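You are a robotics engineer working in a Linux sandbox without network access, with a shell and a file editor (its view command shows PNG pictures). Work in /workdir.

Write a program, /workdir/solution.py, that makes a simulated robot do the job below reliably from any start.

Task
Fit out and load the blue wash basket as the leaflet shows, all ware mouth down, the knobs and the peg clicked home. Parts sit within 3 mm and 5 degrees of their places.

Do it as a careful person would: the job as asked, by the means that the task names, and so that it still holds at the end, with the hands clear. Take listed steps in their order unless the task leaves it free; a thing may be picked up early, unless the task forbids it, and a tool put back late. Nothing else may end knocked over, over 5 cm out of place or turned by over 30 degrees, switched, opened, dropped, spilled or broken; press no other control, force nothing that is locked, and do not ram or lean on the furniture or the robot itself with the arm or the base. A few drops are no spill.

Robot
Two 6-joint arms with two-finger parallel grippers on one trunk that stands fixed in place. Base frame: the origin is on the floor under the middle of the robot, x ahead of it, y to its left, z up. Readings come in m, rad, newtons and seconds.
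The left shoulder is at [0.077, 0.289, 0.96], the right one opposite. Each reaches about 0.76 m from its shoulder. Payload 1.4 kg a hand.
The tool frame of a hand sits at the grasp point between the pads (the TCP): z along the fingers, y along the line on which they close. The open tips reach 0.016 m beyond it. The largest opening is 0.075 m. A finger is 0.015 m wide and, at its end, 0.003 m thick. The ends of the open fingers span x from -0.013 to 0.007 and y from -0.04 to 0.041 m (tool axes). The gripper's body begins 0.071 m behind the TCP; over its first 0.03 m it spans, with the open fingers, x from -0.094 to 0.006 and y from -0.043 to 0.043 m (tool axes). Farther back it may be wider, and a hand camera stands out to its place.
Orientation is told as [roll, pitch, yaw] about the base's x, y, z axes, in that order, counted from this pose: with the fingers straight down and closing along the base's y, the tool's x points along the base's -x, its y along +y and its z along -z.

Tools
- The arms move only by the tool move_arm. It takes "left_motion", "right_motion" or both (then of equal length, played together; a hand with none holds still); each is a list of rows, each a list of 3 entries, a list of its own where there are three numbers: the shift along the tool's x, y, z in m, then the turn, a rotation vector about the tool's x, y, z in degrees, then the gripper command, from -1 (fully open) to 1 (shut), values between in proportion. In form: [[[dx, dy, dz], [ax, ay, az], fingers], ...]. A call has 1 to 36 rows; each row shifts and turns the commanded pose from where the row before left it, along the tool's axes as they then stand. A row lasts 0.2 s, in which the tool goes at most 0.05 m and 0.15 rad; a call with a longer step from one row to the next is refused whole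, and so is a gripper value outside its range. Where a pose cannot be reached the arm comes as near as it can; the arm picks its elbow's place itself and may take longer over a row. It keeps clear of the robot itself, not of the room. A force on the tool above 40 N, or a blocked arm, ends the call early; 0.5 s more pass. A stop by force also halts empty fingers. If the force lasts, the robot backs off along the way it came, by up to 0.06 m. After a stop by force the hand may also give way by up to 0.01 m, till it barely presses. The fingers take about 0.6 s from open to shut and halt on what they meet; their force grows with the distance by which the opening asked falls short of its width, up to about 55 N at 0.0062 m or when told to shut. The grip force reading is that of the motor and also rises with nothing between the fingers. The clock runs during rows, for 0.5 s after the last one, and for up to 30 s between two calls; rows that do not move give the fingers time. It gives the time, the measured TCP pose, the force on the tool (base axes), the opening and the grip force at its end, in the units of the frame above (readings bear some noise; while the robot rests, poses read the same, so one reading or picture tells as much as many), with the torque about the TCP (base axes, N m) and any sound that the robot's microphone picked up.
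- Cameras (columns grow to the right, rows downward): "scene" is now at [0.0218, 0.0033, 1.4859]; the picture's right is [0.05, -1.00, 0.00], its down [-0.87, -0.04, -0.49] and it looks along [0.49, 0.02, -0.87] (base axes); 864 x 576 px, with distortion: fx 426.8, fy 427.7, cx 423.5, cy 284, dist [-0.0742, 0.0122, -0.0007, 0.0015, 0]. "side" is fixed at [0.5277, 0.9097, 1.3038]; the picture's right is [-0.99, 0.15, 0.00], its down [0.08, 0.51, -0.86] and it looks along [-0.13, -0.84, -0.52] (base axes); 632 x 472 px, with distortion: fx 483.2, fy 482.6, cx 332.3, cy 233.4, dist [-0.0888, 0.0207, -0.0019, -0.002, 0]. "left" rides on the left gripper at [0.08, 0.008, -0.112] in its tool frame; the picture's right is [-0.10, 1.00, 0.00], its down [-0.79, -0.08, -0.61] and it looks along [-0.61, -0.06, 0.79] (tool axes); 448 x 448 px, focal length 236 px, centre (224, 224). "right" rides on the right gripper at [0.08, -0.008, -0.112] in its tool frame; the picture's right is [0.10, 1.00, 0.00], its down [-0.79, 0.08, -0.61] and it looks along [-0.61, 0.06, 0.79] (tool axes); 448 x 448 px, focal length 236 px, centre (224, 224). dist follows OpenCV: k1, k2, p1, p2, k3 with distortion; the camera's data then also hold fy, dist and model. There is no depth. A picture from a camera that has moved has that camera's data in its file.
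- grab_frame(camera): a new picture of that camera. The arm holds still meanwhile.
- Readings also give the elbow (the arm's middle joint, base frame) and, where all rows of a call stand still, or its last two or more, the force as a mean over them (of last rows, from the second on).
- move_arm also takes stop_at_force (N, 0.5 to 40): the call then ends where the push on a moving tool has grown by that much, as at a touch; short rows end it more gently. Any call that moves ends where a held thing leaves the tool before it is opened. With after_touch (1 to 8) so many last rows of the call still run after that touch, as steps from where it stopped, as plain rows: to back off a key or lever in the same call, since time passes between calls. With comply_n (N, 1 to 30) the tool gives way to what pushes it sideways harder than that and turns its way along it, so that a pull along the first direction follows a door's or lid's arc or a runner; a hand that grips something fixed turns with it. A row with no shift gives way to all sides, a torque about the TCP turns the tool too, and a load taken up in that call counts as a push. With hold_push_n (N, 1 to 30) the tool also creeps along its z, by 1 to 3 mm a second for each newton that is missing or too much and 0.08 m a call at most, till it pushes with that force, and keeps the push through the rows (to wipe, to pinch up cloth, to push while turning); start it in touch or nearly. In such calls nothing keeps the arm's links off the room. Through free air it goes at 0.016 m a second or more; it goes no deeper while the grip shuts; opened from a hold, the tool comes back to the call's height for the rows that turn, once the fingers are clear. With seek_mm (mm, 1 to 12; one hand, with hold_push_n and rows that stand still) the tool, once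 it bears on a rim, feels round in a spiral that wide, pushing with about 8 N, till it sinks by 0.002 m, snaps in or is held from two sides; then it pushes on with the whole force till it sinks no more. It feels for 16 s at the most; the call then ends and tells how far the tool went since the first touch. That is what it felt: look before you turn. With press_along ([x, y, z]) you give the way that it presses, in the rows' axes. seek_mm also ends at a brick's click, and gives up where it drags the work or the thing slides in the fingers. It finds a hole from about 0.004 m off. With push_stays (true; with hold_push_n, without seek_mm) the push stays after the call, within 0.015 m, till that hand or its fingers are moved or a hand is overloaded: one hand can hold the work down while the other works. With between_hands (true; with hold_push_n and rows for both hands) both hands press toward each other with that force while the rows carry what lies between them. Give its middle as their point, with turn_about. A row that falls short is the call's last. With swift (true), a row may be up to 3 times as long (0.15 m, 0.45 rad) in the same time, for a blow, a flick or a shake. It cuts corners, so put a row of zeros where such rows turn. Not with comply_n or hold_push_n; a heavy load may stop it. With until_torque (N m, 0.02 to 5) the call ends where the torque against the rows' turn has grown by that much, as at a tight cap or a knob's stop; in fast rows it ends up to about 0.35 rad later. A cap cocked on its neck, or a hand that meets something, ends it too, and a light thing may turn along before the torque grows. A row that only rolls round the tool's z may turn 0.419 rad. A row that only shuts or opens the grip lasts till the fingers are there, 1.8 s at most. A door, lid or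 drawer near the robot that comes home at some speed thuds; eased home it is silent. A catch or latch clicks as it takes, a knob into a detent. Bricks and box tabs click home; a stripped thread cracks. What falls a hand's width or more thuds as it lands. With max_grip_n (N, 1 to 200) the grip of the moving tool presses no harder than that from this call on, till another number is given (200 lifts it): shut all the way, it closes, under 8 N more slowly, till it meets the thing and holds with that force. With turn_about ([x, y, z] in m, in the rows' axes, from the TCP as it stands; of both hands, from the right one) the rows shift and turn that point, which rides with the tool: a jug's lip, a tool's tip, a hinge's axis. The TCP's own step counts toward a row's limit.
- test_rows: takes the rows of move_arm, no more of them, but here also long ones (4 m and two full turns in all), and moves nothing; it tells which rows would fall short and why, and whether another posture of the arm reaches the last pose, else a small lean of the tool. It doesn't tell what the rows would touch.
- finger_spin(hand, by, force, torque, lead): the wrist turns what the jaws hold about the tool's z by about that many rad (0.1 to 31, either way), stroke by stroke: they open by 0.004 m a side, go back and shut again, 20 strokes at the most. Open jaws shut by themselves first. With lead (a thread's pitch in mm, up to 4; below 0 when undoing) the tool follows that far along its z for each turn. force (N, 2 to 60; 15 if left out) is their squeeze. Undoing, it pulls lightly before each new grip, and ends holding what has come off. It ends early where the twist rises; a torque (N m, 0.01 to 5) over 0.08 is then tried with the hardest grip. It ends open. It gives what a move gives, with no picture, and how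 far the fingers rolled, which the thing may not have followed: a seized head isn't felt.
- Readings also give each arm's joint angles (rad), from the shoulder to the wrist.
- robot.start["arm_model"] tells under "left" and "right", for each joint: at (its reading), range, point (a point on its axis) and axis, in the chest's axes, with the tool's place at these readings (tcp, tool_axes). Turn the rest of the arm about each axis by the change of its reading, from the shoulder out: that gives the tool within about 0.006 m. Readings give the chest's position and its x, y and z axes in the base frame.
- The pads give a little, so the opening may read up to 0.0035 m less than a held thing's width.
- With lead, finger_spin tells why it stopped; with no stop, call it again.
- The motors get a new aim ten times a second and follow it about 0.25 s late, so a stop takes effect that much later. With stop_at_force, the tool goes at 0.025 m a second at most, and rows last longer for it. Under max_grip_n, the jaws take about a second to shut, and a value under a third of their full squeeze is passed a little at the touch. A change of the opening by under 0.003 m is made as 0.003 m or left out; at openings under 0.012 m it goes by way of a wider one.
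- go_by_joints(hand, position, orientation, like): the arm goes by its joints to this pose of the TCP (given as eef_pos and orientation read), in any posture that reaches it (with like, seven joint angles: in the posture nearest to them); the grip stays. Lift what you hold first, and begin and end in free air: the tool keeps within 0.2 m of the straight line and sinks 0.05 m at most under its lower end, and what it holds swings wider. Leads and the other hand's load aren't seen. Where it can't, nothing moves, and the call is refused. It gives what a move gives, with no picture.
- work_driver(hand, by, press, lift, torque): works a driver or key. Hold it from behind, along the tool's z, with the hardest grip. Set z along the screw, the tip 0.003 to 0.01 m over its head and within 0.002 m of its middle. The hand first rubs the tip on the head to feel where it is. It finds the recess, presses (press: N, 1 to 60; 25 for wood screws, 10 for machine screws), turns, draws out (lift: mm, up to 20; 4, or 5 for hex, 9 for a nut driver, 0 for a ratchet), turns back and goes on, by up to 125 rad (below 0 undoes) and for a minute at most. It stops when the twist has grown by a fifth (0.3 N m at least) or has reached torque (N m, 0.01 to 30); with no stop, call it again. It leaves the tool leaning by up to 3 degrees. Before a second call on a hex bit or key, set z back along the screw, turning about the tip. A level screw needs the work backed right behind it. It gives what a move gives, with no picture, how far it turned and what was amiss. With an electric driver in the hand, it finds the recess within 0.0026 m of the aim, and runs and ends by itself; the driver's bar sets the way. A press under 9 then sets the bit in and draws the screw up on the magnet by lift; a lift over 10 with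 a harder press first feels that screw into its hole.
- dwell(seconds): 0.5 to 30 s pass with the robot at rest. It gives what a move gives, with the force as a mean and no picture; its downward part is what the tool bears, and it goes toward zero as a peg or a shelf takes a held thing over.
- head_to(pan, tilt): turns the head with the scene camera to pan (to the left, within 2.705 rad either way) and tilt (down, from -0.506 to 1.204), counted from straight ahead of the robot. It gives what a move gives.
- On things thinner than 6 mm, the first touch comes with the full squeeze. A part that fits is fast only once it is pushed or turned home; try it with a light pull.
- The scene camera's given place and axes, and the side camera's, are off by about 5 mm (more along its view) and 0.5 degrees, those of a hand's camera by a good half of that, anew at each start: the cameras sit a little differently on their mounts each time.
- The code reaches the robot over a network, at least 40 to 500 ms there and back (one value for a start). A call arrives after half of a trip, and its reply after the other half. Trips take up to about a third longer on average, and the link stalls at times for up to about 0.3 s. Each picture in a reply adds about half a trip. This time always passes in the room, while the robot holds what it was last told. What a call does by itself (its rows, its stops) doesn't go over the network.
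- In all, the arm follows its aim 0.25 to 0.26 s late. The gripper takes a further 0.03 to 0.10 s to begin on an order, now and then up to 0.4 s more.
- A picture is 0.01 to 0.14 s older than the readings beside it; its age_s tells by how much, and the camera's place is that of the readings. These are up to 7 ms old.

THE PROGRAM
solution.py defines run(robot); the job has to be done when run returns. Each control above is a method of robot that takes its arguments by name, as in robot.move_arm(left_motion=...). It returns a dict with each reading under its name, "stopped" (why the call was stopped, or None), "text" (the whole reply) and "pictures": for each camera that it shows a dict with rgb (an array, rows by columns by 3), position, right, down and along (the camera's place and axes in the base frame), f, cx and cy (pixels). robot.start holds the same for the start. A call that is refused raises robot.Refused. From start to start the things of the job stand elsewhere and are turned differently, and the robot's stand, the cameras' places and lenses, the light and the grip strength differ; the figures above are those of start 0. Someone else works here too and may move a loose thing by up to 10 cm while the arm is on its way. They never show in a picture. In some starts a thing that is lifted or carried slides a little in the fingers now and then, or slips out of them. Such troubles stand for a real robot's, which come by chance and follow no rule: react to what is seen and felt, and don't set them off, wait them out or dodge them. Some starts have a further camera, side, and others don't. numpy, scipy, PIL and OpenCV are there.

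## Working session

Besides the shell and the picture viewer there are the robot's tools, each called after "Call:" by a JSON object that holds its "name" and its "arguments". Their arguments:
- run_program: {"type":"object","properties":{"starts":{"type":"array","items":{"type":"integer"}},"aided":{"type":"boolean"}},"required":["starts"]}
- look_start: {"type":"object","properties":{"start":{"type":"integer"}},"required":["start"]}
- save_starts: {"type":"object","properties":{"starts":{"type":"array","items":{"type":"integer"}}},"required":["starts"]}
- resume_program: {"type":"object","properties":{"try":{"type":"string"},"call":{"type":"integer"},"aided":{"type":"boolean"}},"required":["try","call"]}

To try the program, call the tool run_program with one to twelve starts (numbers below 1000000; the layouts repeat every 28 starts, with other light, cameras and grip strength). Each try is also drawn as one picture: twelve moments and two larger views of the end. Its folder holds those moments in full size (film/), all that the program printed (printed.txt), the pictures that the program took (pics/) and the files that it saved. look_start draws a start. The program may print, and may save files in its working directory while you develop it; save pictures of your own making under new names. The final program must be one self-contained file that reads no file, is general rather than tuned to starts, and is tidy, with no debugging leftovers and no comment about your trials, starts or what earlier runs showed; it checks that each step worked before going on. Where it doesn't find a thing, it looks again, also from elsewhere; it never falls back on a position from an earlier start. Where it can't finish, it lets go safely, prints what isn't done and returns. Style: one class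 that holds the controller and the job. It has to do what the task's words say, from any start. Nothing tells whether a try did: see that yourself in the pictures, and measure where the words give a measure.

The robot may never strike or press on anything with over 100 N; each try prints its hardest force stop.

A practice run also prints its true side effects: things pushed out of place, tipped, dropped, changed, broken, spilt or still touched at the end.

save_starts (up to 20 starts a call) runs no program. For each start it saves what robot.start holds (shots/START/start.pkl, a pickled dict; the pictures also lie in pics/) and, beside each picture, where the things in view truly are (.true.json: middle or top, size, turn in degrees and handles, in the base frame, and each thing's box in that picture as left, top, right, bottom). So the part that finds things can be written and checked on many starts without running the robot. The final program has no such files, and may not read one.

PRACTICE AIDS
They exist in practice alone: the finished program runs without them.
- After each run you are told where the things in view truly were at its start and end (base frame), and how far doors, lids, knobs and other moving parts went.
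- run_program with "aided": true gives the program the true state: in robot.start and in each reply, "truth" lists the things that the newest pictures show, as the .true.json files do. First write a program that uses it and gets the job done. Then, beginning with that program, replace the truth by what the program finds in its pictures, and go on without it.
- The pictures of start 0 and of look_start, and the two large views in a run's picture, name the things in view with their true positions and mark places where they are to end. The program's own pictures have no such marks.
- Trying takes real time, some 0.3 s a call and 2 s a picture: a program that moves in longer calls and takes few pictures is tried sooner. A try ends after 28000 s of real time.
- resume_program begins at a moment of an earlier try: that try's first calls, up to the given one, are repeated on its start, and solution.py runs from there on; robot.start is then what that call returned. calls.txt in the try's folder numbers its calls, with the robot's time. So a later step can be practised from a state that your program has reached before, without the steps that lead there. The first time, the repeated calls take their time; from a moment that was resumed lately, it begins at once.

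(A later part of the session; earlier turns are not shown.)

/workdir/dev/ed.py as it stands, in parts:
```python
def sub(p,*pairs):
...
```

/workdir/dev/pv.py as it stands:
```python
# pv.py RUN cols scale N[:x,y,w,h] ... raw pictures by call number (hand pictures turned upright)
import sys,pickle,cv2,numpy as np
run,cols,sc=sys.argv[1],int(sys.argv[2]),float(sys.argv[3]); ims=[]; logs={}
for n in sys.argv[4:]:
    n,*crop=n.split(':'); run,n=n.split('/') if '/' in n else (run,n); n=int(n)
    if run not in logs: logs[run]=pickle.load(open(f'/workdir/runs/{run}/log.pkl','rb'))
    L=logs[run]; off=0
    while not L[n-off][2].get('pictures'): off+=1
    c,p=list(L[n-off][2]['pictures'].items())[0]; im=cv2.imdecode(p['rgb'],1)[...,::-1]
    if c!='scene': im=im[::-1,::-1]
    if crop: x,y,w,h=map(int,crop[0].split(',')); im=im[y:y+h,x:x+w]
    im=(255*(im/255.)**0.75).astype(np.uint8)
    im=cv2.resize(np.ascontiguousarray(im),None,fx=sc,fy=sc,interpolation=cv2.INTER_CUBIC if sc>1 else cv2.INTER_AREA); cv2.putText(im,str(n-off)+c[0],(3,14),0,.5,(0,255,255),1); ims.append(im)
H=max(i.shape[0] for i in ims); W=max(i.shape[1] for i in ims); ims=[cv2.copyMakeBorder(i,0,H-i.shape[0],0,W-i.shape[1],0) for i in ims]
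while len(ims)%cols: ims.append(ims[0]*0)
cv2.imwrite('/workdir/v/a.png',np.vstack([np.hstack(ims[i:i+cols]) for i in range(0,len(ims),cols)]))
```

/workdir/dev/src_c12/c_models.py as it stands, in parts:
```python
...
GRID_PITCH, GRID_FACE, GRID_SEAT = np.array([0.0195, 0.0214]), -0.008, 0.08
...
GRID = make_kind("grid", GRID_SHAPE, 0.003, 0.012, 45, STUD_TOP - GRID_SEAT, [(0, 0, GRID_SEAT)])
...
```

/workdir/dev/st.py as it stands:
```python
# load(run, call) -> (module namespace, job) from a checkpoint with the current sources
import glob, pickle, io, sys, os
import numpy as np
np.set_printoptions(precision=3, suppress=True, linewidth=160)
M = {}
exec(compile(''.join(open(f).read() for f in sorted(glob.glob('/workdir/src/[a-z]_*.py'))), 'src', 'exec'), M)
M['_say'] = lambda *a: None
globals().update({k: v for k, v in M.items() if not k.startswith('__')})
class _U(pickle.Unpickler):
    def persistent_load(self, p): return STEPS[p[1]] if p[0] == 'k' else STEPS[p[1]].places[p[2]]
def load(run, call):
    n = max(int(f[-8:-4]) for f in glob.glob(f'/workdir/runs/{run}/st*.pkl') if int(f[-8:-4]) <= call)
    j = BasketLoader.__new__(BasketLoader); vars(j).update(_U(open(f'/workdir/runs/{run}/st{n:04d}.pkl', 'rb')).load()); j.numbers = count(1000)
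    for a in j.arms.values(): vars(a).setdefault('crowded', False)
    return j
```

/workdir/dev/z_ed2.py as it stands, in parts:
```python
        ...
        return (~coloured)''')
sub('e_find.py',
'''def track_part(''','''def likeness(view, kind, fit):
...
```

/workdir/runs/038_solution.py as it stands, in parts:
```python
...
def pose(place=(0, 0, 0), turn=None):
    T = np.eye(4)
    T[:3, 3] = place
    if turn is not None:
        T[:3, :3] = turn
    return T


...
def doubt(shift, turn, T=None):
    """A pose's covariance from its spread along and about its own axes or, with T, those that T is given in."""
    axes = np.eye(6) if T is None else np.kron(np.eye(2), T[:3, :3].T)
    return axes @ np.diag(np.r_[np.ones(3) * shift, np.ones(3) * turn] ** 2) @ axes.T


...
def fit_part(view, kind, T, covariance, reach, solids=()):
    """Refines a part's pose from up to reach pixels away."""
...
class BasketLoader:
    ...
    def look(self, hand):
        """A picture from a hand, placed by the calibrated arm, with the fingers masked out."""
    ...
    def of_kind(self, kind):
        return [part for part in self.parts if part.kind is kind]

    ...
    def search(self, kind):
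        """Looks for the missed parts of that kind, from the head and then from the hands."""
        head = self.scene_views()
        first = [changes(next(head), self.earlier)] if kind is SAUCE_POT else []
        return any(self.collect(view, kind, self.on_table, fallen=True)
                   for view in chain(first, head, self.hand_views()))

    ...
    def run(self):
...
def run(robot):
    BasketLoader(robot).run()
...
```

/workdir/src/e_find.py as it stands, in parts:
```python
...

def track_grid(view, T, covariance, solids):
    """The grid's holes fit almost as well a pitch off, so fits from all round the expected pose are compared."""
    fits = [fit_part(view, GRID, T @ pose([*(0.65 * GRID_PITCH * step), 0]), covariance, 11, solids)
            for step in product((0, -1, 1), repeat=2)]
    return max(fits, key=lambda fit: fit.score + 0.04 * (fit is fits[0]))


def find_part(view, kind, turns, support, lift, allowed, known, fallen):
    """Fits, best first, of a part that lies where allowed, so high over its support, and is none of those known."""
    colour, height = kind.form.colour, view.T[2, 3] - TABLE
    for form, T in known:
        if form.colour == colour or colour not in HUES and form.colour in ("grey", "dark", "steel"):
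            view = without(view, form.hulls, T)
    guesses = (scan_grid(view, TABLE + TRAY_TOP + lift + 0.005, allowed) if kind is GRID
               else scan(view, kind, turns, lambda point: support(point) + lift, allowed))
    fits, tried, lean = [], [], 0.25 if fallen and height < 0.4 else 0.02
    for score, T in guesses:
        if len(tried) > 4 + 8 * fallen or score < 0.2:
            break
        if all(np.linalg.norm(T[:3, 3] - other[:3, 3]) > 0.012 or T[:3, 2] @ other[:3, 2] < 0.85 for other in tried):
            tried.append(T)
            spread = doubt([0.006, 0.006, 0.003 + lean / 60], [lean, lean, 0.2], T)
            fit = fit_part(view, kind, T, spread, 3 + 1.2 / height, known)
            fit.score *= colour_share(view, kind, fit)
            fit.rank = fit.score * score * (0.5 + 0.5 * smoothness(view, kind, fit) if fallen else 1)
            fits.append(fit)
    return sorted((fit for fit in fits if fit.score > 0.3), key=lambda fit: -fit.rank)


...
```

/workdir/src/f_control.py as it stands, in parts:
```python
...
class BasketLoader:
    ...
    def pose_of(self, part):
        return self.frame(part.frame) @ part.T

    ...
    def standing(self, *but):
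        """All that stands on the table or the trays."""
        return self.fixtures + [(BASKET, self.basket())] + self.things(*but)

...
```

View /workdir/v/a.png

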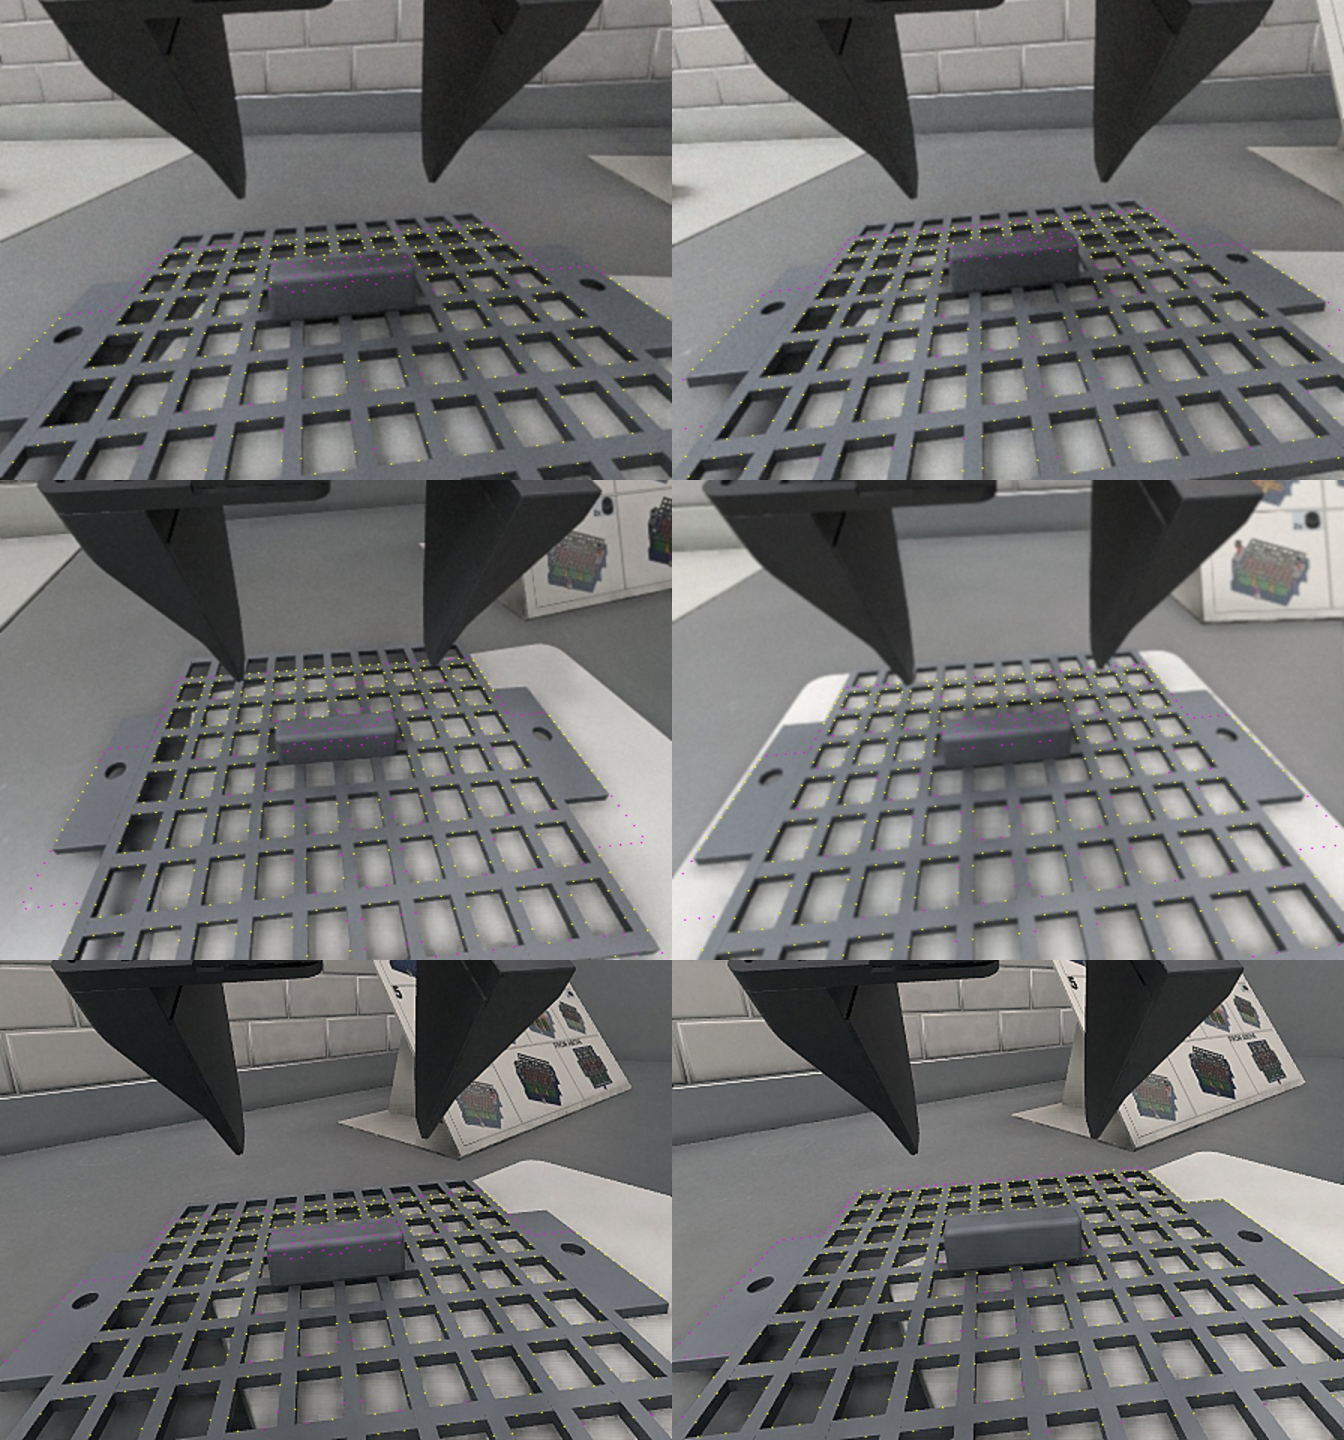

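```bash
cd /workdir/dev; sed -n 114,125p ../src/c_models.py; cat > z4.py <<'E'
from y1 import *
import re,os,glob
from multiprocessing import Pool
def cases():
    for d in sorted(glob.glob('/workdir/runs/03[3-8]_start*')):
        if not os.path.exists(d+'/dbg.txt') or not os.path.exists(d+'/log.pkl'): continue
        n=0
        for l in open(d+'/dbg.txt'):
            m=re.match(r'(\d+)\|\d+\s+P (.) grid table',l)
            if m and n<3: yield os.path.basename(d),int(m[1]); n+=1
def get(run,call):
    L=pickle.load(open(f'/workdir/runs/{run}/log.pkl','rb')); j=load(run,call-1); hand,p=list(L[call][2]['pictures'].items())[0]
    j.reply=next(L[i][2] for i in range(call,0,-1) if 'left_grip_width' in L[i][2])
    j.robot=Record(grab_frame=lambda camera:{'pictures':{hand:dict(p,rgb=cv2.imdecode(p['rgb'],1))}})
    return j,j.look(hand),j.of_kind(GRID)[0]
def prep(c):
    try: j,view,part=get(*c)
    except Exception as e: return None
    view.cache={}; return c,view,j.pose_of(part),part.covariance,j.standing(part)
if __name__=='__main__':
    R=[r for r in Pool(2).map(prep,list(cases())) if r]; pickle.dump(R,open('grid.pkl','wb')); print(len(R))
E
export OMP_NUM_THREADS=1; time python3 z4.py; cat > z5.py <<'E'
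from y1 import *
from multiprocessing import Pool
R=pickle.load(open('grid.pkl','rb'))
def one(i):
    c,view,T,cov,solids=R[i]; cov=cov+doubt([0.002, 0.002, 0.0012], [0.003, 0.003, 0.01], T)+0.1*doubt([0.012, 0.012, 0], [0, 0, 0.12], T)
    fits=[fit_part(view, GRID, T @ pose([*(0.65 * GRID_PITCH * step), 0]), cov, 11, solids) for step in product((0, -1, 1), repeat=2)]
    return [(f.T,f.score,f.count,f.points,f.found) if f.count else None for f in fits]
if __name__=='__main__':
    F=Pool(2).map(one,range(len(R))); pickle.dump(F,open('gridf.pkl','wb'))
    for r,fs in zip(R,F):
        u={}
        for f in fs:
            if f and f[1]>.55: u.setdefault(tuple(np.round((f[0]-r[2])[:2,3]/.004)),f)
        print(r[0][0][2:],r[0][1],' | '.join('%s %.2f n%d/%d'%(((f[0]-r[2])[:2,3]*1e3).round().astype(int),f[1],f[2],len(f[4])) for f in sorted(u.values(),key=lambda f:-f[2])[:3]))
E
time python3 z5.py
```

```text
GRID_PITCH, GRID_FACE, GRID_SEAT = np.array([0.0195, 0.0214]), -0.008, 0.08
GRID_HOLES = [frame_edges(x - 0.0072, x + 0.0072, y - 0.0081, y + 0.0081, GRID_FACE, 2, 2, -1)
              for x in np.arange(-4.5, 5) * GRID_PITCH[0] for y in np.arange(-3.5, 4) * GRID_PITCH[1]]
GRID_BORDER = [line_edges([a * x0, b * y0, GRID_FACE], [a * x1, b * y1, GRID_FACE], [a * ox, b * oy, 0], n)
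               for a in (1, -1) for b in (1, -1)
               for x0, y0, x1, y1, ox, oy, n in ((0, 0.088, 0.1, 0.088, 0, 1, 16), (0.1, 0.035, 0.1, 0.088, 1, 0, 9),
                                                 (0.1, 0.035, 0.1225, 0.035, 0, 1, 5),
                                                 (0.1225, 0, 0.1225, 0.035, 1, 0, 8))]
GRID_SHAPE = shape("grey", [(-0.1, 0.1, -0.088, 0.088, -0.013, GRID_FACE),
                            (-0.1225, 0.1225, -0.035, 0.035, -0.013, GRID_FACE),
                            (-0.03, 0.03, -0.006, 0.006, GRID_FACE, 0.013)], edges=GRID_HOLES + GRID_BORDER)

54
3_start298 152 [0 2] 0.89 n514/581 | [-2  2] 0.73 n427/587 | [  0 -17] 0.72 n422/590
3_start298 152 [0 2] 0.89 n514/581 | [-2  2] 0.73 n427/587 | [  0 -17] 0.72 n422/590
3_start305 169 [3 7] 0.84 n512/610 | [-18   4] 0.77 n437/566 | [  5 -12] 0.69 n413/601
3_start305 169 [3 7] 0.84 n512/610 | [-18   4] 0.77 n437/566 | [  5 -12] 0.69 n413/601
3_start306 107 [1 7] 0.77 n417/543 | [  3 -12] 0.72 n400/560 | [-18 -11] 0.66 n343/517
3_start306 107 [1 7] 0.77 n417/543 | [  3 -12] 0.72 n400/560 | [-18 -11] 0.66 n343/517
3_start306 198 [1 2] 0.79 n528/666 | [19  1] 0.68 n435/640 | [  1 -17] 0.65 n434/667
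5_start307 726 [ 2 -1] 0.76 n494/654 | [-19   0] 0.72 n399/551 | [-18  19] 0.61 n335/546
5_start307 728 [-20   3] 0.73 n469/643 | [0 2] 0.59 n412/704 | [-21 -17] 0.64 n402/631
5_start307 742 [0 2] 0.72 n410/571 | [ -1 -17] 0.62 n352/570
5_start308 667 [-16   2] 0.75 n447/600 | [-17 -17] 0.64 n378/592
5_start308 669 [-17   6] 0.74 n480/650 | [  3 -15] 0.68 n459/678 | [-18 -14] 0.63 n403/644
5_start308 684 [ 0 -1] 0.78 n442/566 | [-9  0] 0.56 n297/529
5_start309 413 [6 2] 0.84 n546/651 | [-15   5] 0.76 n445/585 | [ 0 -6] 0.63 n413/654
5_start309 413 [6 2] 0.84 n546/651 | [-15   5] 0.76 n445/585 | [ 0 -6] 0.63 n413/654
5_start309 427 [-6 -7] 0.84 n469/558 | [-3 12] 0.69 n372/537 | [ 15 -10] 0.63 n351/559
5_start310 819 [-17   1] 0.79 n435/552 | [16  1] 0.59 n402/680 | [-17 -19] 0.69 n379/549
5_start310 821 [-17   2] 0.78 n491/626 | [-17 -18] 0.69 n425/614 | [16  1] 0.61 n422/691
5_start310 835 [ -1 -10] 0.80 n404/507 | [-1  9] 0.70 n355/506 | [ 11 -10] 0.60 n339/563
6_start312 738 [-17  -4] 0.68 n427/632 | [-15  15] 0.57 n351/622
6_start312 740 [-17  -4] 0.61 n404/658
6_start321 703 [-1  0] 0.82 n491/596 | [18 -7] 0.74 n483/655 | [ 11 -27] 0.63 n416/663
6_start321 719 [-12   1] 0.83 n537/644 | [-5 21] 0.70 n491/702 | [ 7 -5] 0.73 n457/630
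6_start323 700 [-15   3] 0.68 n441/648 | [-15 -16] 0.56 n364/646
6_start323 702 
6_start328 747 [ 7 -1] 0.83 n565/683 | [-15  -2] 0.78 n474/607 | [ 6 18] 0.69 n464/670
6_start328 749 [7 2] 0.83 n550/663 | [-15   1] 0.78 n456/585 | [  7 -18] 0.64 n418/651
6_start329 613 [3 2] 0.80 n481/601 | [-16  -3] 0.80 n427/531 | [  8 -19] 0.66 n390/589
6_start331 706 [-15   1] 0.77 n438/570 | [-14 -19] 0.67 n378/565
6_start331 708 [-15   4] 0.78 n501/646 | [-14 -16] 0.70 n443/633
6_start331 723 [0 0] 0.80 n410/512
6_start334 694 [-16  -3] 0.76 n442/585 | [17 -3] 0.57 n406/717 | [-3 -3] 0.59 n385/651
6_start334 696 [-17   0] 0.74 n491/664 | [-4  0] 0.61 n428/704 | [17  0] 0.60 n420/705
6_start334 710 [-1  1] 0.77 n423/553 | [12  1] 0.66 n401/605 | [-10   1] 0.61 n308/508
8_start337 656 [-13   2] 0.74 n450/612
8_start337 658 [-14   5] 0.70 n451/643 | [-17 -14] 0.59 n376/635
8_start337 673 [2 1] 0.75 n428/572
8_start341 735 [-15  -1] 0.73 n425/582
8_start341 737 [-15   3] 0.72 n451/630 | [-15 -17] 0.61 n380/620
8_start341 751 [ 0 -1] 0.74 n391/531 | [13 -1] 0.59 n347/586 | [-9 -1] 0.59 n289/487
8_start344 793 [-16   6] 0.79 n426/537 | [  0 -18] 0.69 n415/606 | [-19 -15] 0.68 n365/537
8_start344 795 [-17   9] 0.80 n479/600 | [ -1 -15] 0.69 n452/654 | [-20 -12] 0.68 n401/589
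8_start347 664 [-12   9] 0.79 n409/521 | [-22  -8] 0.69 n360/522 | [-3  4] 0.57 n324/571
8_start347 666 [-13  12] 0.77 n480/627 | [-22  -5] 0.68 n416/614
8_start347 681 [19 -8] 0.83 n521/628 | [  9 -25] 0.72 n439/612 | [0 2] 0.80 n424/531
8_start348 1074 [-20  -1] 0.77 n379/495 | [-16 -20] 0.67 n326/489
8_start348 1076 [-16 -19] 0.66 n371/564
8_start348 1078 [0 0] 0.77 n459/595
8_start350 920 [ 5 -2] 0.79 n505/643 | [-17  -2] 0.74 n413/562 | [ 4 18] 0.65 n404/625
8_start350 922 [-16  -2] 0.74 n402/542
8_start352 801 [7 0] 0.75 n513/684 | [-15   0] 0.71 n439/622
8_start352 803 [7 1] 0.77 n510/665 | [-15   0] 0.72 n434/605
8_start353 656 [3 4] 0.81 n499/618 | [-17   5] 0.81 n451/556 | [  2 -18] 0.68 n417/614
8_start353 658 [2 6] 0.80 n542/675 | [-18   7] 0.81 n499/619 | [  1 -15] 0.68 n454/669
real	0m9.003s
user	0m3.755s
sys	0m10.040s

real	0m35.020s
user	1m7.470s
sys	0m0.361s
```

```bash
cd /workdir/dev; cat rex.py; echo ----; cat replay.py; echo ---; cat smoke.py
```

```text
# rex.py RUN : replays a run with its own solution and dumps state+views of each examine to runs/RUN/exNNNN.pkl
import sys,pickle,os,cv2,numpy as np,io
run=sys.argv[1]; os.chdir('/workdir'); L=pickle.load(open(f'runs/{run}/log.pkl','rb'))
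G={'_SAVE':False,'__name__':'sol'}; exec(open(f'runs/{run[:3]}_solution.py').read(),G); G['_OUT']=open(os.devnull,'w')
class R:
    start=dict(L[0][2],pictures={}); n=0
    class Refused(Exception): pass
    def __getattr__(s,name):
        def call(**kw):
            R.n+=1
            if R.n>=len(L) or L[R.n][0]!=name: print('diverged',R.n,name); raise RuntimeError('cap')
            r=dict(L[R.n][2]); r['pictures']={c:{k:(cv2.imdecode(v,1) if k=='rgb' else v) for k,v in p.items()} for c,p in r['pictures'].items()}; return r
        return call
BL=G['BasketLoader']; ex,la=BL.examine,BL.look_at; cur={}
def e(j,p): cur.update(p=p,views=[]); r=ex(j,p); cur.clear(); return r
def l(j,*a,**k):
    v=la(j,*a,**k)
    if cur:
        cur['views'].append(v)
        if len(cur['views'])==2: pickle.dump((G['_dump'](j),[id(p) for p in j.parts].index(id(cur['p'])),cur['views'],G['_TRUTH'].get('all')),open(f'runs/{run}/ex{R.n:04d}.pkl','wb'))
    return v
BL.examine,BL.look_at=e,l
G['run'](R())
----
# replay.py RUN : replays a run offline with its own solution (runs/NNN_solution.py); dumps the views given to match_basket / track_part
import sys,pickle,os,cv2,numpy as np,io
run=sys.argv[1]; os.chdir('/workdir'); L=pickle.load(open(f'runs/{run}/log.pkl','rb'))
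G={'_SAVE':False,'__name__':'sol'}; exec(open(f'runs/{run[:3]}_solution.py').read(),G); G['_OUT']=open(os.devnull,'w')
class R:
    start=dict(L[0][2],pictures={}); n=0
    class Refused(Exception): pass
    def __getattr__(s,name):
        def call(**kw):
            R.n+=1
            if R.n>=len(L) or L[R.n][0]!=name: print('diverged',R.n,name); raise RuntimeError('cap')
            r=dict(L[R.n][2]); r['pictures']={c:{k:(cv2.imdecode(v,1) if k=='rgb' else v) for k,v in p.items()} for c,p in r['pictures'].items()}; return r
        return call
out=[]; BL=G['BasketLoader']; names={id(k.form):k.name for k in G['STEPS']}; names.update({id(G[n]):n for n in ('BASKET','PEG_HOLDER','RAILS')})
def pack(v): return dict(n=R.n,T=v.T.copy(),valid=np.packbits(v.valid),hand=v.hand)
def sol(s): return [(names[id(f)],T) for f,T in s]
f=BL.match_basket
def g(j,v):
    d=dict(pack(v),what='B',B=j.basket(),solids=sol(j.things()),looks=j.arms[v.hand].looks); r=f(j,v); d['fit']=None if r is None else (r.T,r.score,r.rim); out.append(d); return r
BL.match_basket=g
t=G['track_part']
def h(v,kind,T,cov,loose,solids=()):
    r=t(v,kind,T,cov,loose,solids); j=G['_J']; p=min((p for p in j.of_kind(kind)),key=lambda p:np.abs(j.pose_of(p)-T).sum())
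    out.append(dict(pack(v),what='P',kind=kind.name,pose=T,cov=cov,loose=loose,solids=sol(solids),frame=p.frame,fit=(r.T,r.score),B=j.basket())); return r
G['track_part']=h
G['run'](R()); pickle.dump(out,open(f'runs/{run}/views.pkl','wb')); print(len(out),R.n)
---
# smoke.py RUN [n]: plays a run's replies to the current solution.py till they diverge
import sys,pickle,os,cv2,numpy as np,io
run=sys.argv[1]; os.chdir('/workdir'); L=pickle.load(open(f'runs/{run}/log.pkl','rb'))[:int((sys.argv+[9999])[2])]
G={'_SAVE':False,'__name__':'sol'}; exec(open('solution.py').read(),G); G['_OUT']=open(os.devnull,'w')
class R:
    start=dict(L[0][2],pictures={}); n=0
    class Refused(Exception): pass
    def __getattr__(s,name):
        def call(**kw):
            R.n+=1
            if R.n>=len(L) or L[R.n][0]!=name: print('diverged',R.n,name); raise RuntimeError('cap')
            r=dict(L[R.n][2]); r['pictures']={c:{k:(cv2.imdecode(v,1) if k=='rgb' else v) for k,v in p.items()} for c,p in r['pictures'].items()}; return r
        return call
G['run'](R())
```

```bash
cd /workdir/dev; cat > z6.py <<'E'
import sys,pickle,os,cv2,numpy as np,io,re,glob,base64,zlib
from multiprocessing import Pool
os.chdir('/workdir')
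def one(run):
    txt=open(f'runs/{run}/dbg.txt').read(); m=re.search(r'(\d+)\|\d+ PLAN grid',txt)
    if not m: return []
    first=int(m[1]); n=max(int(f[-8:-4]) for f in glob.glob(f'runs/{run}/st*.pkl') if int(f[-8:-4])<=first)
    L=pickle.load(open(f'runs/{run}/log.pkl','rb'))
    G={'_SAVE':False,'__name__':'sol','_STATE':base64.b64encode(zlib.compress(open(f'runs/{run}/st{n:04d}.pkl','rb').read())),'_CALL':n,'_ONLY':['gr']}
    exec(open(f'runs/{run[:3]}_solution.py').read(),G); G['_OUT']=open(os.devnull,'w')
    if n==first: G['BasketLoader'].inspect=lambda j:True
    class R:
        start=dict(L[0][2],pictures={})
        class Refused(Exception): pass
        def __getattr__(s,name):
            def call(**kw):
                R.n+=1
                if R.n>=len(L) or L[R.n][0]!=name: print(run,'diverged',R.n,name); raise RuntimeError('cap')
                r=dict(L[R.n][2]); r['pictures']={c:{k:(cv2.imdecode(v,1) if k=='rgb' else v) for k,v in p.items()} for c,p in r['pictures'].items()}; return r
            return call
    R.n=n; out=[]; t=G['track_grid']
    def h(v,T,cov,solids):
        r=t(v,T,cov,solids); p=G['_J'].of_kind(G['GRID'])[0]
        out.append((run,R.n,p.frame,G['Record'](**{**vars(v),'cache':{},'changed':None}),T,cov,solids,r.T)); return r
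    G['track_grid']=h; G['run'](R()); return out
if __name__=='__main__':
    runs=sorted(os.path.basename(d) for d in glob.glob('runs/03[68]_start*'))
    D=sum(Pool(2).map(one,runs,1),[]); pickle.dump(D,open('dev/grid2.pkl','wb')); print(len(D),[sum(d[2]==f for d in D) for f in ('table','left','right','basket')])
E
export OMP_NUM_THREADS=1; time python3 z6.py 2>&1 | grep -v "Not done"
```

```text
cpu 35 calls 756
036_start328 diverged 783 move_arm
cpu 24 calls 783
cpu 35 calls 759
cpu 31 calls 711
cpu 58 calls 791
cpu 74 calls 1168
cpu 24 calls 777
cpu 32 calls 779
036_start329 diverged 651 move_arm
cpu 25 calls 651
cpu 69 calls 756
cpu 20 calls 836
038_start347 diverged 719 move_arm
cpu 32 calls 719
cpu 24 calls 954
cpu 23 calls 843
cpu 22 calls 692
124 [49, 47, 0, 28]
real	4m43.012s
user	8m42.092s
sys	0m19.111s
```

```bash
cd /workdir/dev; cat > z7.py <<'E'
from y1 import *
from multiprocessing import Pool
D=pickle.load(open('grid2.pkl','rb'))
ev=lambda f: f.count*(1.7-0.7/max(f.score,.01))
def one(i):
    run,n,frame,view,T,cov,solids,old=D[i]; view=Record(**vars(view))
    def around(T,share,reach): return [fit_part(view, GRID, T @ pose([*(share * GRID_PITCH * step), 0]), cov, reach, solids) for step in product((0, -1, 1), repeat=2)]
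    a=around(T,.65,11); b=around(max(a,key=ev).T,1,4.5)
    return [[(f.T,f.score,f.count) for f in x] for x in (a,b)]
if __name__=='__main__':
    F=Pool(2).map(one,range(len(D))); pickle.dump(F,open('gridf.pkl','wb'))
    for d,(a,b) in zip(D,F):
        b=sorted((Record(T=t,score=s,count=c) for t,s,c in b),key=lambda f:-ev(f))
        print(d[0][2:].replace('_start',' '),d[1],d[2][0],'old',((d[7]-d[4])[:2,3]*1e3).round().astype(int),' | '.join('%s %.2f e%d'%(((f.T-d[4])[:2,3]*1e3).round().astype(int),f.score,ev(f)) for f in b[:2]))
E
sed -i 's/^from y1 import \*/from y1 import */' z7.py; export OMP_NUM_THREADS=1; time python3 z7.py
```

```text
6 312 738 t old [-16  -5] [ 5 -6] 0.74 e376 | [-16  -5] 0.68 e284
6 312 740 t old [0 1] [21 -1] 0.73 e354 | [0 1] 0.62 e229
6 312 751 l old [19 -3] [21 -1] 0.83 e404 | [ 20 -21] 0.69 e282
6 312 757 l old [8 1] [8 1] 0.81 e413 | [  8 -19] 0.70 e302
6 312 766 l old [6 0] [5 0] 0.82 e432 | [  5 -19] 0.71 e314
6 312 772 b old [ 0 -1] [ 0 -1] 0.89 e619 | [ 1 19] 0.78 e474
6 312 775 b old [0 0] [0 0] 0.91 e612 | [  0 -19] 0.78 e444
6 321 703 t old [0 0] [ 0 -1] 0.83 e419 | [-19   6] 0.82 e368
6 321 719 t old [0 1] [0 1] 0.84 e463 | [ -7 -20] 0.79 e354
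6 321 734 l old [-2  0] [-2  0] 0.88 e471 | [ -2 -20] 0.74 e351
6 321 738 l old [0 0] [-1  0] 0.86 e446 | [  0 -20] 0.73 e328
6 321 746 l old [1 0] [1 0] 0.89 e482 | [  1 -19] 0.75 e355
6 321 752 b old [ 1 -1] [ 1 -1] 0.94 e675 | [ 0 18] 0.82 e522
6 321 754 b old [0 0] [0 0] 0.92 e619 | [ 0 19] 0.80 e473
6 323 700 t old [-14   3] [7 3] 0.74 e381 | [-14   3] 0.69 e297
6 323 702 t old [0 1] [21  1] 0.76 e378 | [0 1] 0.61 e224
6 323 713 l old [ 1 -1] [21 -1] 0.78 e353 | [ 21 -21] 0.67 e256
6 323 717 l old [0 0] [20 -1] 0.76 e342 | [ 19 -21] 0.64 e236
6 323 727 l old [20 -1] [22  0] 0.81 e386 | [ 22 -19] 0.68 e274
6 323 743 l old [9 1] [9 1] 0.80 e397 | [  9 -18] 0.68 e286
6 323 756 l old [4 0] [6 2] 0.81 e412 | [  6 -18] 0.69 e291
6 323 760 l old [2 1] [3 2] 0.78 e372 | [  3 -18] 0.67 e267
6 323 769 l old [1 0] [1 0] 0.81 e422 | [  2 -20] 0.69 e300
6 323 775 b old [0 0] [0 0] 0.88 e607 | [ 0 20] 0.81 e498
6 323 778 b old [0 0] [0 0] 0.93 e655 | [ 0 20] 0.79 e482
6 328 747 t old [6 2] [6 2] 0.83 e488 | [-15   1] 0.78 e385
6 328 749 t old [0 0] [0 0] 0.83 e469 | [-21   0] 0.78 e370
6 328 760 l old [ 0 -1] [ 0 -1] 0.86 e476 | [ -1 -20] 0.73 e355
6 328 764 l old [0 0] [0 0] 0.87 e485 | [  0 -19] 0.74 e362
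6 328 772 l old [0 0] [0 0] 0.89 e503 | [  0 -20] 0.76 e381
6 328 778 b old [1 0] [1 0] 0.92 e655 | [ 1 19] 0.81 e508
6 328 780 b old [0 0] [0 0] 0.94 e657 | [ 0 19] 0.81 e498
6 329 613 t old [3 2] [3 2] 0.80 e401 | [-16  -3] 0.81 e355
6 329 626 l old [1 0] [1 0] 0.88 e490 | [ 1 20] 0.77 e359
6 329 632 l old [-1  0] [-1  0] 0.87 e482 | [ -1 -19] 0.74 e350
6 329 639 l old [ 0 -1] [ 0 -1] 0.90 e522 | [  0 -20] 0.77 e384
6 329 645 b old [ 1 -1] [ 1 -1] 0.93 e642 | [ 1 19] 0.82 e506
6 329 648 b old [0 0] [0 0] 0.95 e666 | [ 0 20] 0.81 e481
6 331 706 t old [-15   3] [7 4] 0.80 e435 | [-15   3] 0.77 e346
6 331 708 t old [0 0] [21  1] 0.81 e481 | [0 0] 0.78 e402
6 331 723 t old [ 0 -2] [ 0 -2] 0.81 e419 | [-21  -3] 0.80 e339
6 331 736 l old [ 0 -2] [ 0 -2] 0.86 e464 | [ -1 -21] 0.73 e346
6 331 741 l old [0 1] [0 1] 0.84 e443 | [ -1 -19] 0.71 e320
6 331 749 l old [1 0] [ 1 -1] 0.87 e483 | [  0 -20] 0.75 e374
6 331 755 b old [ 1 -1] [ 1 -1] 0.90 e636 | [ 1 19] 0.81 e509
6 331 757 b old [0 0] [0 0] 0.90 e597 | [ -1 -20] 0.81 e478
6 334 694 t old [-16   1] [6 1] 0.80 e445 | [-16   1] 0.76 e343
6 334 696 t old [-1  1] [20  1] 0.82 e506 | [-1  1] 0.74 e369
6 334 710 t old [0 1] [0 1] 0.82 e449 | [-22   1] 0.77 e334
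6 334 722 l old [-1 -1] [-1 -1] 0.80 e378 | [ -1 -20] 0.68 e272
6 334 726 l old [-1  0] [-1  0] 0.80 e384 | [ -1 -19] 0.68 e276
6 334 735 l old [ 0 -1] [ 0 -1] 0.79 e382 | [-22  -1] 0.68 e274
6 334 745 l old [0 0] [0 0] 0.80 e396 | [  0 -19] 0.69 e293
6 334 751 b old [1 0] [1 0] 0.89 e613 | [ 0 19] 0.79 e480
6 334 754 b old [ 0 -1] [ 0 -1] 0.86 e556 | [  0 -20] 0.76 e434
8 337 656 t old [-13   4] [8 1] 0.78 e415 | [-13   4] 0.74 e339
8 337 658 t old [-1  1] [20 -2] 0.79 e430 | [-1  1] 0.71 e325
8 337 673 t old [ 1 -1] [ 1 -1] 0.78 e402 | [-20   2] 0.75 e328
8 337 684 l old [ 0 -3] [ 0 -3] 0.80 e398 | [-22  -4] 0.70 e297
8 337 689 l old [0 0] [0 0] 0.80 e390 | [  1 -20] 0.68 e281
8 337 701 l old [1 0] [1 0] 0.86 e461 | [  2 -19] 0.74 e350
8 337 707 b old [ 1 -1] [ 1 -1] 0.90 e621 | [ 0 19] 0.81 e493
8 337 709 b old [0 0] [0 0] 0.88 e585 | [-1 19] 0.77 e451
8 341 735 t old [-16   2] [6 2] 0.78 e412 | [-16   2] 0.73 e316
8 341 737 t old [0 1] [21  1] 0.79 e437 | [0 1] 0.72 e324
8 341 751 t old [ 1 -1] [ 1 -1] 0.78 e397 | [-21  -1] 0.74 e294
8 341 761 l old [-2  0] [-2  0] 0.78 e372 | [ -3 -19] 0.66 e255
8 341 765 l old [-1  0] [-1  0] 0.77 e357 | [ -2 -20] 0.66 e254
8 341 780 l old [0 1] [1 1] 0.80 e396 | [  0 -19] 0.69 e291
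8 341 786 b old [1 0] [1 0] 0.89 e612 | [ 1 19] 0.79 e472
8 341 789 b old [0 0] [0 0] 0.89 e585 | [ -1 -20] 0.77 e441
8 344 793 t old [-16   6] [4 3] 0.80 e405 | [-16   5] 0.80 e353
8 344 795 t old [0 0] [19 -3] 0.81 e449 | [0 0] 0.80 e397
8 344 810 l old [  0 -18] [  0 -19] 0.90 e514 | [  0 -38] 0.76 e373
8 344 816 l old [ 0 -6] [ 0 -6] 0.88 e484 | [  0 -26] 0.74 e344
8 344 825 l old [ 0 -4] [ 0 -4] 0.88 e509 | [-21  -4] 0.75 e364
8 344 831 b old [ 0 -1] [ 0 -1] 0.93 e640 | [ 0 18] 0.83 e509
8 344 834 b old [0 0] [0 0] 0.96 e664 | [ 0 20] 0.80 e472
8 347 664 t old [-13  12] [6 1] 0.82 e423 | [-13  12] 0.79 e331
8 347 666 t old [0 1] [18 -9] 0.83 e503 | [0 1] 0.77 e377
8 347 681 t old [0 0] [0 0] 0.83 e447 | [-19  10] 0.80 e348
8 347 693 l old [-6  0] [-6  0] 0.91 e505 | [-5 20] 0.82 e383
8 347 698 l old [1 1] [1 1] 0.92 e512 | [  1 -19] 0.79 e398
8 347 707 l old [1 0] [1 0] 0.93 e522 | [  1 -19] 0.80 e408
8 347 713 b old [ 0 -1] [ 0 -1] 0.93 e675 | [ 1 18] 0.84 e536
8 347 715 b old [0 0] [0 0] 0.91 e630 | [  0 -19] 0.82 e503
8 348 1074 t old [-20  -1] [1 3] 0.80 e384 | [-20  -1] 0.77 e303
8 348 1076 t old [0 1] [21  6] 0.79 e434 | [0 1] 0.76 e339
8 348 1078 t old [0 0] [21  4] 0.80 e456 | [0 0] 0.77 e363
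8 348 1092 t old [-21  -5] [0 0] 0.80 e375 | [-21  -5] 0.78 e294
8 348 1094 t old [0 0] [21  5] 0.79 e441 | [0 0] 0.76 e349
8 348 1096 t old [0 0] [21  5] 0.81 e478 | [0 0] 0.78 e397
8 348 1110 t old [-21  -5] [ 0 -1] 0.80 e409 | [-21  -5] 0.80 e342
8 348 1112 t old [0 0] [20  4] 0.81 e457 | [0 0] 0.78 e371
8 348 1114 t old [0 0] [21  5] 0.81 e476 | [0 0] 0.77 e388
8 348 1128 t old [-20  -5] [1 0] 0.81 e390 | [-20  -5] 0.78 e304
8 348 1130 t old [0 0] [21  5] 0.78 e422 | [0 0] 0.76 e340
8 348 1132 t old [ 0 -1] [21  4] 0.81 e461 | [ 0 -1] 0.79 e380
8 348 1147 t old [-21  -5] [ 0 -1] 0.81 e378 | [-21  -5] 0.78 e301
8 348 1149 t old [0 0] [21  5] 0.79 e432 | [0 0] 0.76 e343
8 348 1151 t old [0 0] [21  4] 0.80 e452 | [0 0] 0.79 e377
8 348 1165 t old [-21  -5] [ 0 -1] 0.81 e401 | [-21  -5] 0.78 e315
8 348 1167 t old [0 0] [21  4] 0.79 e438 | [0 0] 0.75 e338
8 350 920 t old [5 1] [5 1] 0.79 e411 | [-16   1] 0.74 e310
8 350 922 t old [1 0] [1 0] 0.79 e403 | [-20   0] 0.74 e306
8 350 932 l old [-1  0] [-1  1] 0.77 e355 | [  0 -18] 0.65 e256
8 350 936 l old [-1  0] [-1  0] 0.79 e378 | [-1 19] 0.70 e271
8 350 943 l old [0 0] [0 0] 0.82 e413 | [  0 -20] 0.70 e305
8 350 949 b old [1 0] [1 0] 0.91 e647 | [ 0 19] 0.81 e499
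8 350 952 b old [0 0] [0 0] 0.88 e583 | [  1 -20] 0.78 e453
8 352 801 t old [6 2] [6 2] 0.75 e393 | [-15   1] 0.71 e312
8 352 803 t old [0 1] [0 1] 0.77 e401 | [-21   0] 0.72 e317
8 352 813 l old [ 0 -3] [ 0 -3] 0.71 e300 | [ -1 -22] 0.61 e208
8 352 816 l old [-1  0] [-1 -1] 0.74 e327 | [ -2 -20] 0.64 e240
8 352 832 l old [0 0] [0 0] 0.78 e383 | [ -1 -19] 0.69 e289
8 352 838 b old [0 1] [0 1] 0.92 e654 | [ 1 20] 0.83 e519
8 352 841 b old [0 0] [0 0] 0.94 e659 | [ 0 20] 0.80 e480
8 353 656 t old [-16   4] [3 3] 0.81 e418 | [-16   4] 0.81 e378
8 353 658 t old [0 0] [19 -1] 0.81 e451 | [0 0] 0.80 e413
8 353 670 l old [ -1 -18] [ -1 -18] 0.86 e488 | [  0 -37] 0.74 e356
8 353 673 l old [ 0 -3] [ 0 -4] 0.84 e468 | [  0 -23] 0.72 e335
8 353 681 l old [ 0 -5] [ 0 -5] 0.86 e491 | [  1 -24] 0.74 e362
8 353 687 b old [ 1 -1] [ 1 -1] 0.91 e606 | [ 0 18] 0.80 e478
8 353 690 b old [0 0] [0 0] 0.91 e615 | [ 0 20] 0.77 e436
real	2m23.333s
user	4m34.239s
sys	0m0.842s
```

```bash
cd /workdir/dev; python3 - <<'E'
from ed import sub
sub('e_find.py',('def track_grid(','\n\ndef find_part'),'''def track_grid(view, T, covariance, solids):
    """The grid's holes fit almost as well a pitch off, so the fits all round are compared by edges found and missed."""
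    best = Record(T=T)
    for share, reach in ((0.65, 11), (1, 4.5)):
        fits = [fit_part(view, GRID, best.T @ pose([*(share * GRID_PITCH * step), 0]), covariance, reach, solids)
                for step in product((0, -1, 1), repeat=2)]
        best = max(fits, key=lambda fit: fit.count * (1.7 - 0.7 / max(fit.score, 0.01)))
    return best
''')
E
cd ..; awk 'length>120' src/*.py; sed -n 21,90p src/h_look.py; W=120 dev/v.sh 038_start348 755 870
```

```text
    def watch(self, hand, part):
        """A picture of a part at the basket from aside, by the idle hand; None if the basket is not made out."""
        arm, point = self.arms[hand], self.pose_of(part)[:3, 3]
        if arm.watching is not None and np.linalg.norm(point - arm.watching) < 0.05:
            view = self.look(hand)
        else:
            self.set_fingers(hand, FULL_OPENING)
            view = self.look_at(hand, 0.6 * point + 0.4 * self.basket()[:3, 3], 0.26 if part.kind.round else 0.31,
                                0, 22, part, aside=True)
            arm.watching = point
        fit = self.match_basket(view)
        if fit is None:
            arm.watching = None
            return None
        if np.linalg.norm((fit.T - self.basket())[:3, 3]) > 0.012 and self.sight_basket(view):
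            fit.T = self.basket()
        view.T = self.basket() @ inv(fit.T) @ view.T
        return view

    def look_at(self, hand, point, away, yaw=0.0, tilt=0.0, part=None, aside=False):
        """Brings a hand's camera to a clear view of the point, as near to the wished one as it can, and looks.

        A view from aside leaves the other hand where it is, and crosses that hand's line of sight.
        """
        azimuth, choices, other = np.arctan2(point[1] - 0.3 * SIDE[hand], point[0] - 0.06), [], OTHER[hand]
        screens = self.standing(part) + [(hand_shape(self.opening(other)), self.tool(other))]
        sight = unit(point - (self.tool(other) @ self.arms[other].mount)[:3, 3])
        for more_yaw, lean, farther in product((0, 20, -20, 45, -45, 70, -70, 95, -95), (-10, 0, 10, 20, 30, 38),
                                               (1, 1.2, 1.5, 2)):
            turn = tool_axes(azimuth + rad(yaw + more_yaw), rad(lean))
            eye = point - turn @ [-0.39, 0, 0.92] * away * farther
            T = pose(eye - turn @ self.arms[hand].mount[:3, 3], turn)
            cost = 0.4 * self.posture_cost(hand, T) + abs(more_yaw) / 30 + abs(lean - tilt) / 15 + 4 * (farther - 1)
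            if part and cost < np.inf:
                cost += 8 * hidden(eye, apply(self.pose_of(part), part.kind.surface) + 0.003 * UP, screens).mean()
            choices.append((cost + aside * 4 * (sight @ unit(point - eye)) ** 2, T))

        def clear(T):
            spheres = self.spheres(hand, [T], self.opening(hand), self.held(hand))
            return (gaps(spheres, self.obstacles(self.held(hand)))[0] > (0.02 if self.arms[hand].looks > 1 else 0.04)
                    and (not aside or sphere_gaps(spheres, self.other_arm(hand))[0] > ARM_GAP + 0.02))

        choices.sort(key=lambda choice: choice[0])
        for T in islice((T for cost, T in choices if cost < np.inf and clear(T)), 6):
            if self.travel(hand, T) or self.reply["stopped"]:
                break
        return self.look(hand)

    def match_basket(self, view):
        """The basket's fit in a hand's view, or None."""
        B, solids = self.basket(), self.things()
        fit = fit_basket(view, B, doubt(0.004, 0.012), solids)
        if self.arms[view.hand].looks < 2 or fit.rim < 0.45 or fit.stray > 0.004:
            other = fit_basket(view, B, doubt(0.02, 0.08), solids, coarse=True)
            if other.score + other.rim - 9 * other.stray > fit.score + fit.rim - 9 * fit.stray + 0.05:
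                fit = other
        if not (fit.score + fit.rim > 0.55 and fit.rim > 0.25 and fit.count > 30 and fit.stray < 0.012):
            fit = Record(T=B, information=np.zeros((6, 6)))
        for grid in self.placed(GRID):
            lid = fit_part(view, GRID, fit.T @ grid.T, doubt(0.004, 0.012), 11, self.things(grid))
            if lid.score > 0.6 and lid.count > 60:
                information = np.linalg.inv(moved_doubt(lid.covariance + doubt(0.0004, 0.002), grid.T))
                pull = information @ to_vector(inv(fit.T) @ lid.T @ inv(grid.T))
                step = np.linalg.solve(fit.information + information, pull)
                fit = Record(T=fit.T @ to_pose(step), information=fit.information + information)
        view.doubt = np.linalg.inv(fit.information + np.linalg.inv(doubt(0.004, 0.012)))
        return fit if fit.information.any() else None

    def sight_basket(self, view):
        """Fits the basket in a hand's view and updates the arm's calibration and the basket's place by it."""
756 W l T 0.56 0.65 n136
756 P l milk right T 0.73 n28 [-1.2 -1.6 2.][-0.2 0.1 -0.2]
756 O T [[-8.5, -7.0, 45.4]]
759 B r T 0.47 0.56 n101 [1.2 -0.2 -0.3][-0. 0. -0.1]
765 C T 5 [-0.1 0.7 0.7] yaw 0.1 [-0.4 -0.7 1.7]
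765 put T
769 B r T 0.49 0.55 n135 [-0.4 1.4 -0.3][0. 0.1 -0.2]
769 P r milk basket T 0.73 n74 [0.2 -0.4 0.][-0.1 -0. -0.]
769 CHECK milk pot T [-0.6 0.2 0.] 
769 PLAN milk pot [650 -158 778] right tilt 36 w44 -> place [367 46 778] t3
772 P r milk table T 0.69 n131 [2.9 0.1 -0.1][-0.1 0. 0.2]
778 pick T open 43.4 F 11
780 P r milk right T 0.66 n99 [1.3 0.5 -0.7][-0.5 0.6 -0.2]
782 P r milk right T 0.49 n67 [-1.4 -0.3 -0.5][0.2 0.1 0.2]
782 B r False 0.06 0.08 n18 [-0. -0. -0.][0. 0. -0.]
784 W l False 0.08 0.09 n40
784 O False [[10.4, 9.3, 66.3]]
792 refind False [433 110 740] -90
792 put False
793 SOUND as far as the arm can: row 3 (row 3: joint 4 at its end (1 is at the shoulder); short by 0.019 m and 0.0 
795 P r milk right T 0.89 n99 [1. -1.1 -2.5][6. 9.9 -0.2]
797 P r milk right T 0.84 n101 [-0. 0.2 0.][-0.6 1.8 2.1]
797 O T [[-7.1, -1.8, 17.0]]
799 C T 1 [-6.9 -3.3 -3.1] yaw 0.1 [-0.3 -0.3 0.2]
799 put T
801 set_aside T
806 P r knob table T 0.86 n69 [5.9 -2.6 0.1][0.1 -0.1 0.]
806 P r knob table T 0.94 n70 [-0.4 2. 0.][0. -0. -0.]
806 P r knob table T 0.75 n38 [-0.4 3.2 -1.][1. -0.2 0.1]
806 P r knob table T 0.83 n36 [-0.6 1.2 0.3][0.9 -0.2 0.]
806 examine milk pot T [463 -72 778] t8
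806 PLAN milk pot [463 -72 778] right tilt 10 w44 -> place [367 46 778] t4
809 P r milk table T 0.88 n139 [-0.5 0.3 -0.4][-0.2 0.1 0.]
813 pick T open 42.1 F 13
815 P r milk right T 0.80 n93 [1.3 1.1 -0.2][0.8 -0.7 -0.]
817 P r milk right T 0.79 n80 [-0.4 -0.2 -0.6][-0.2 -0.1 0.]
817 B r False 0.05 0.06 n17 [0. 0. -0.][-0. -0. 0.]
819 W l False 0.10 0.12 n17
819 O False [[2.2, 4.8, 69.4]]
829 B l False 0.17 0.27 n65 [-0. 0. -0.][0. -0. -0.]
829 refind False [366 103 740] -114
829 put False
830 SOUND as far as the arm can: row 3 (row 3: joint 4 at its end (1 is at the shoulder); short by 0.021 m and 0.0 
832 P r milk right T 0.55 n79 [-0.3 0.1 -0.4][0.6 0.5 0.]
835 P r milk right T 0.70 n87 [0.2 0. -0.1][-0.6 0.8 0.1]
835 O T [[1.4, 1.8, 22.5]]
844 C T 8 [0.5 -1.1 2.4] yaw -0.4 [-1.1 -0.2 -0.5]
844 put T
846 set_aside T
851 P r knob table T 0.45 n21 [2.3 -0.7 0.][0. 0. -0.]
851 P r knob table T 0.93 n66 [-2.5 0.8 0.][0. -0. -0.]
851 P r knob table T 0.65 n26 [3.2 0.1 0.3][-0.1 0.1 0.]
851 P r knob table T 0.87 n42 [-3.2 -0.3 0.3][0.2 -0.1 0.]
851 examine milk pot T [459 -75 778] t10
854 B l T 0.31 0.57 n117 [-18.6 -31.1 0.6][0. 0. -0.8]
854 drag T 6 [386 133 740] -114 goal [433 106 740]
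858 B l T 0.54 0.71 n111 [1.6 1.4 -0.2][-0.1 -0.2 -0.1]
867 B l T 0.54 0.75 n238 [0.3 1.5 -0.][0. -0. 0.2]
867 drag T 6 [424 97 740] -92 goal [433 106 740]
869 B l T 0.48 0.68 n118 [1.2 2. -1.][0. 0. 0.1]
```

```bash
cd /workdir; sed -n 781,794p runs/038_start348/calls.txt | cut -c1-70;  python3 dev/pv.py 038_start348 4 0.9 769 782 784 787:200,150,448,400 790:200,150,448,400 792:200,150,448,400 822:200,150,448,400 829
```

```text
781 1541.6 s move_arm
782 1541.8 s grab_frame
783 1546.1 s move_arm
784 1546.3 s grab_frame
785 1552.5 s move_arm
786 1557.9 s move_arm
787 1559.1 s head_to
788 1559.3 s grab_frame
789 1562.4 s head_to
790 1562.7 s grab_frame
791 1566.0 s head_to
792 1566.3 s grab_frame
793 1572.4 s move_arm
794 1573.3 s go_by_joints
```

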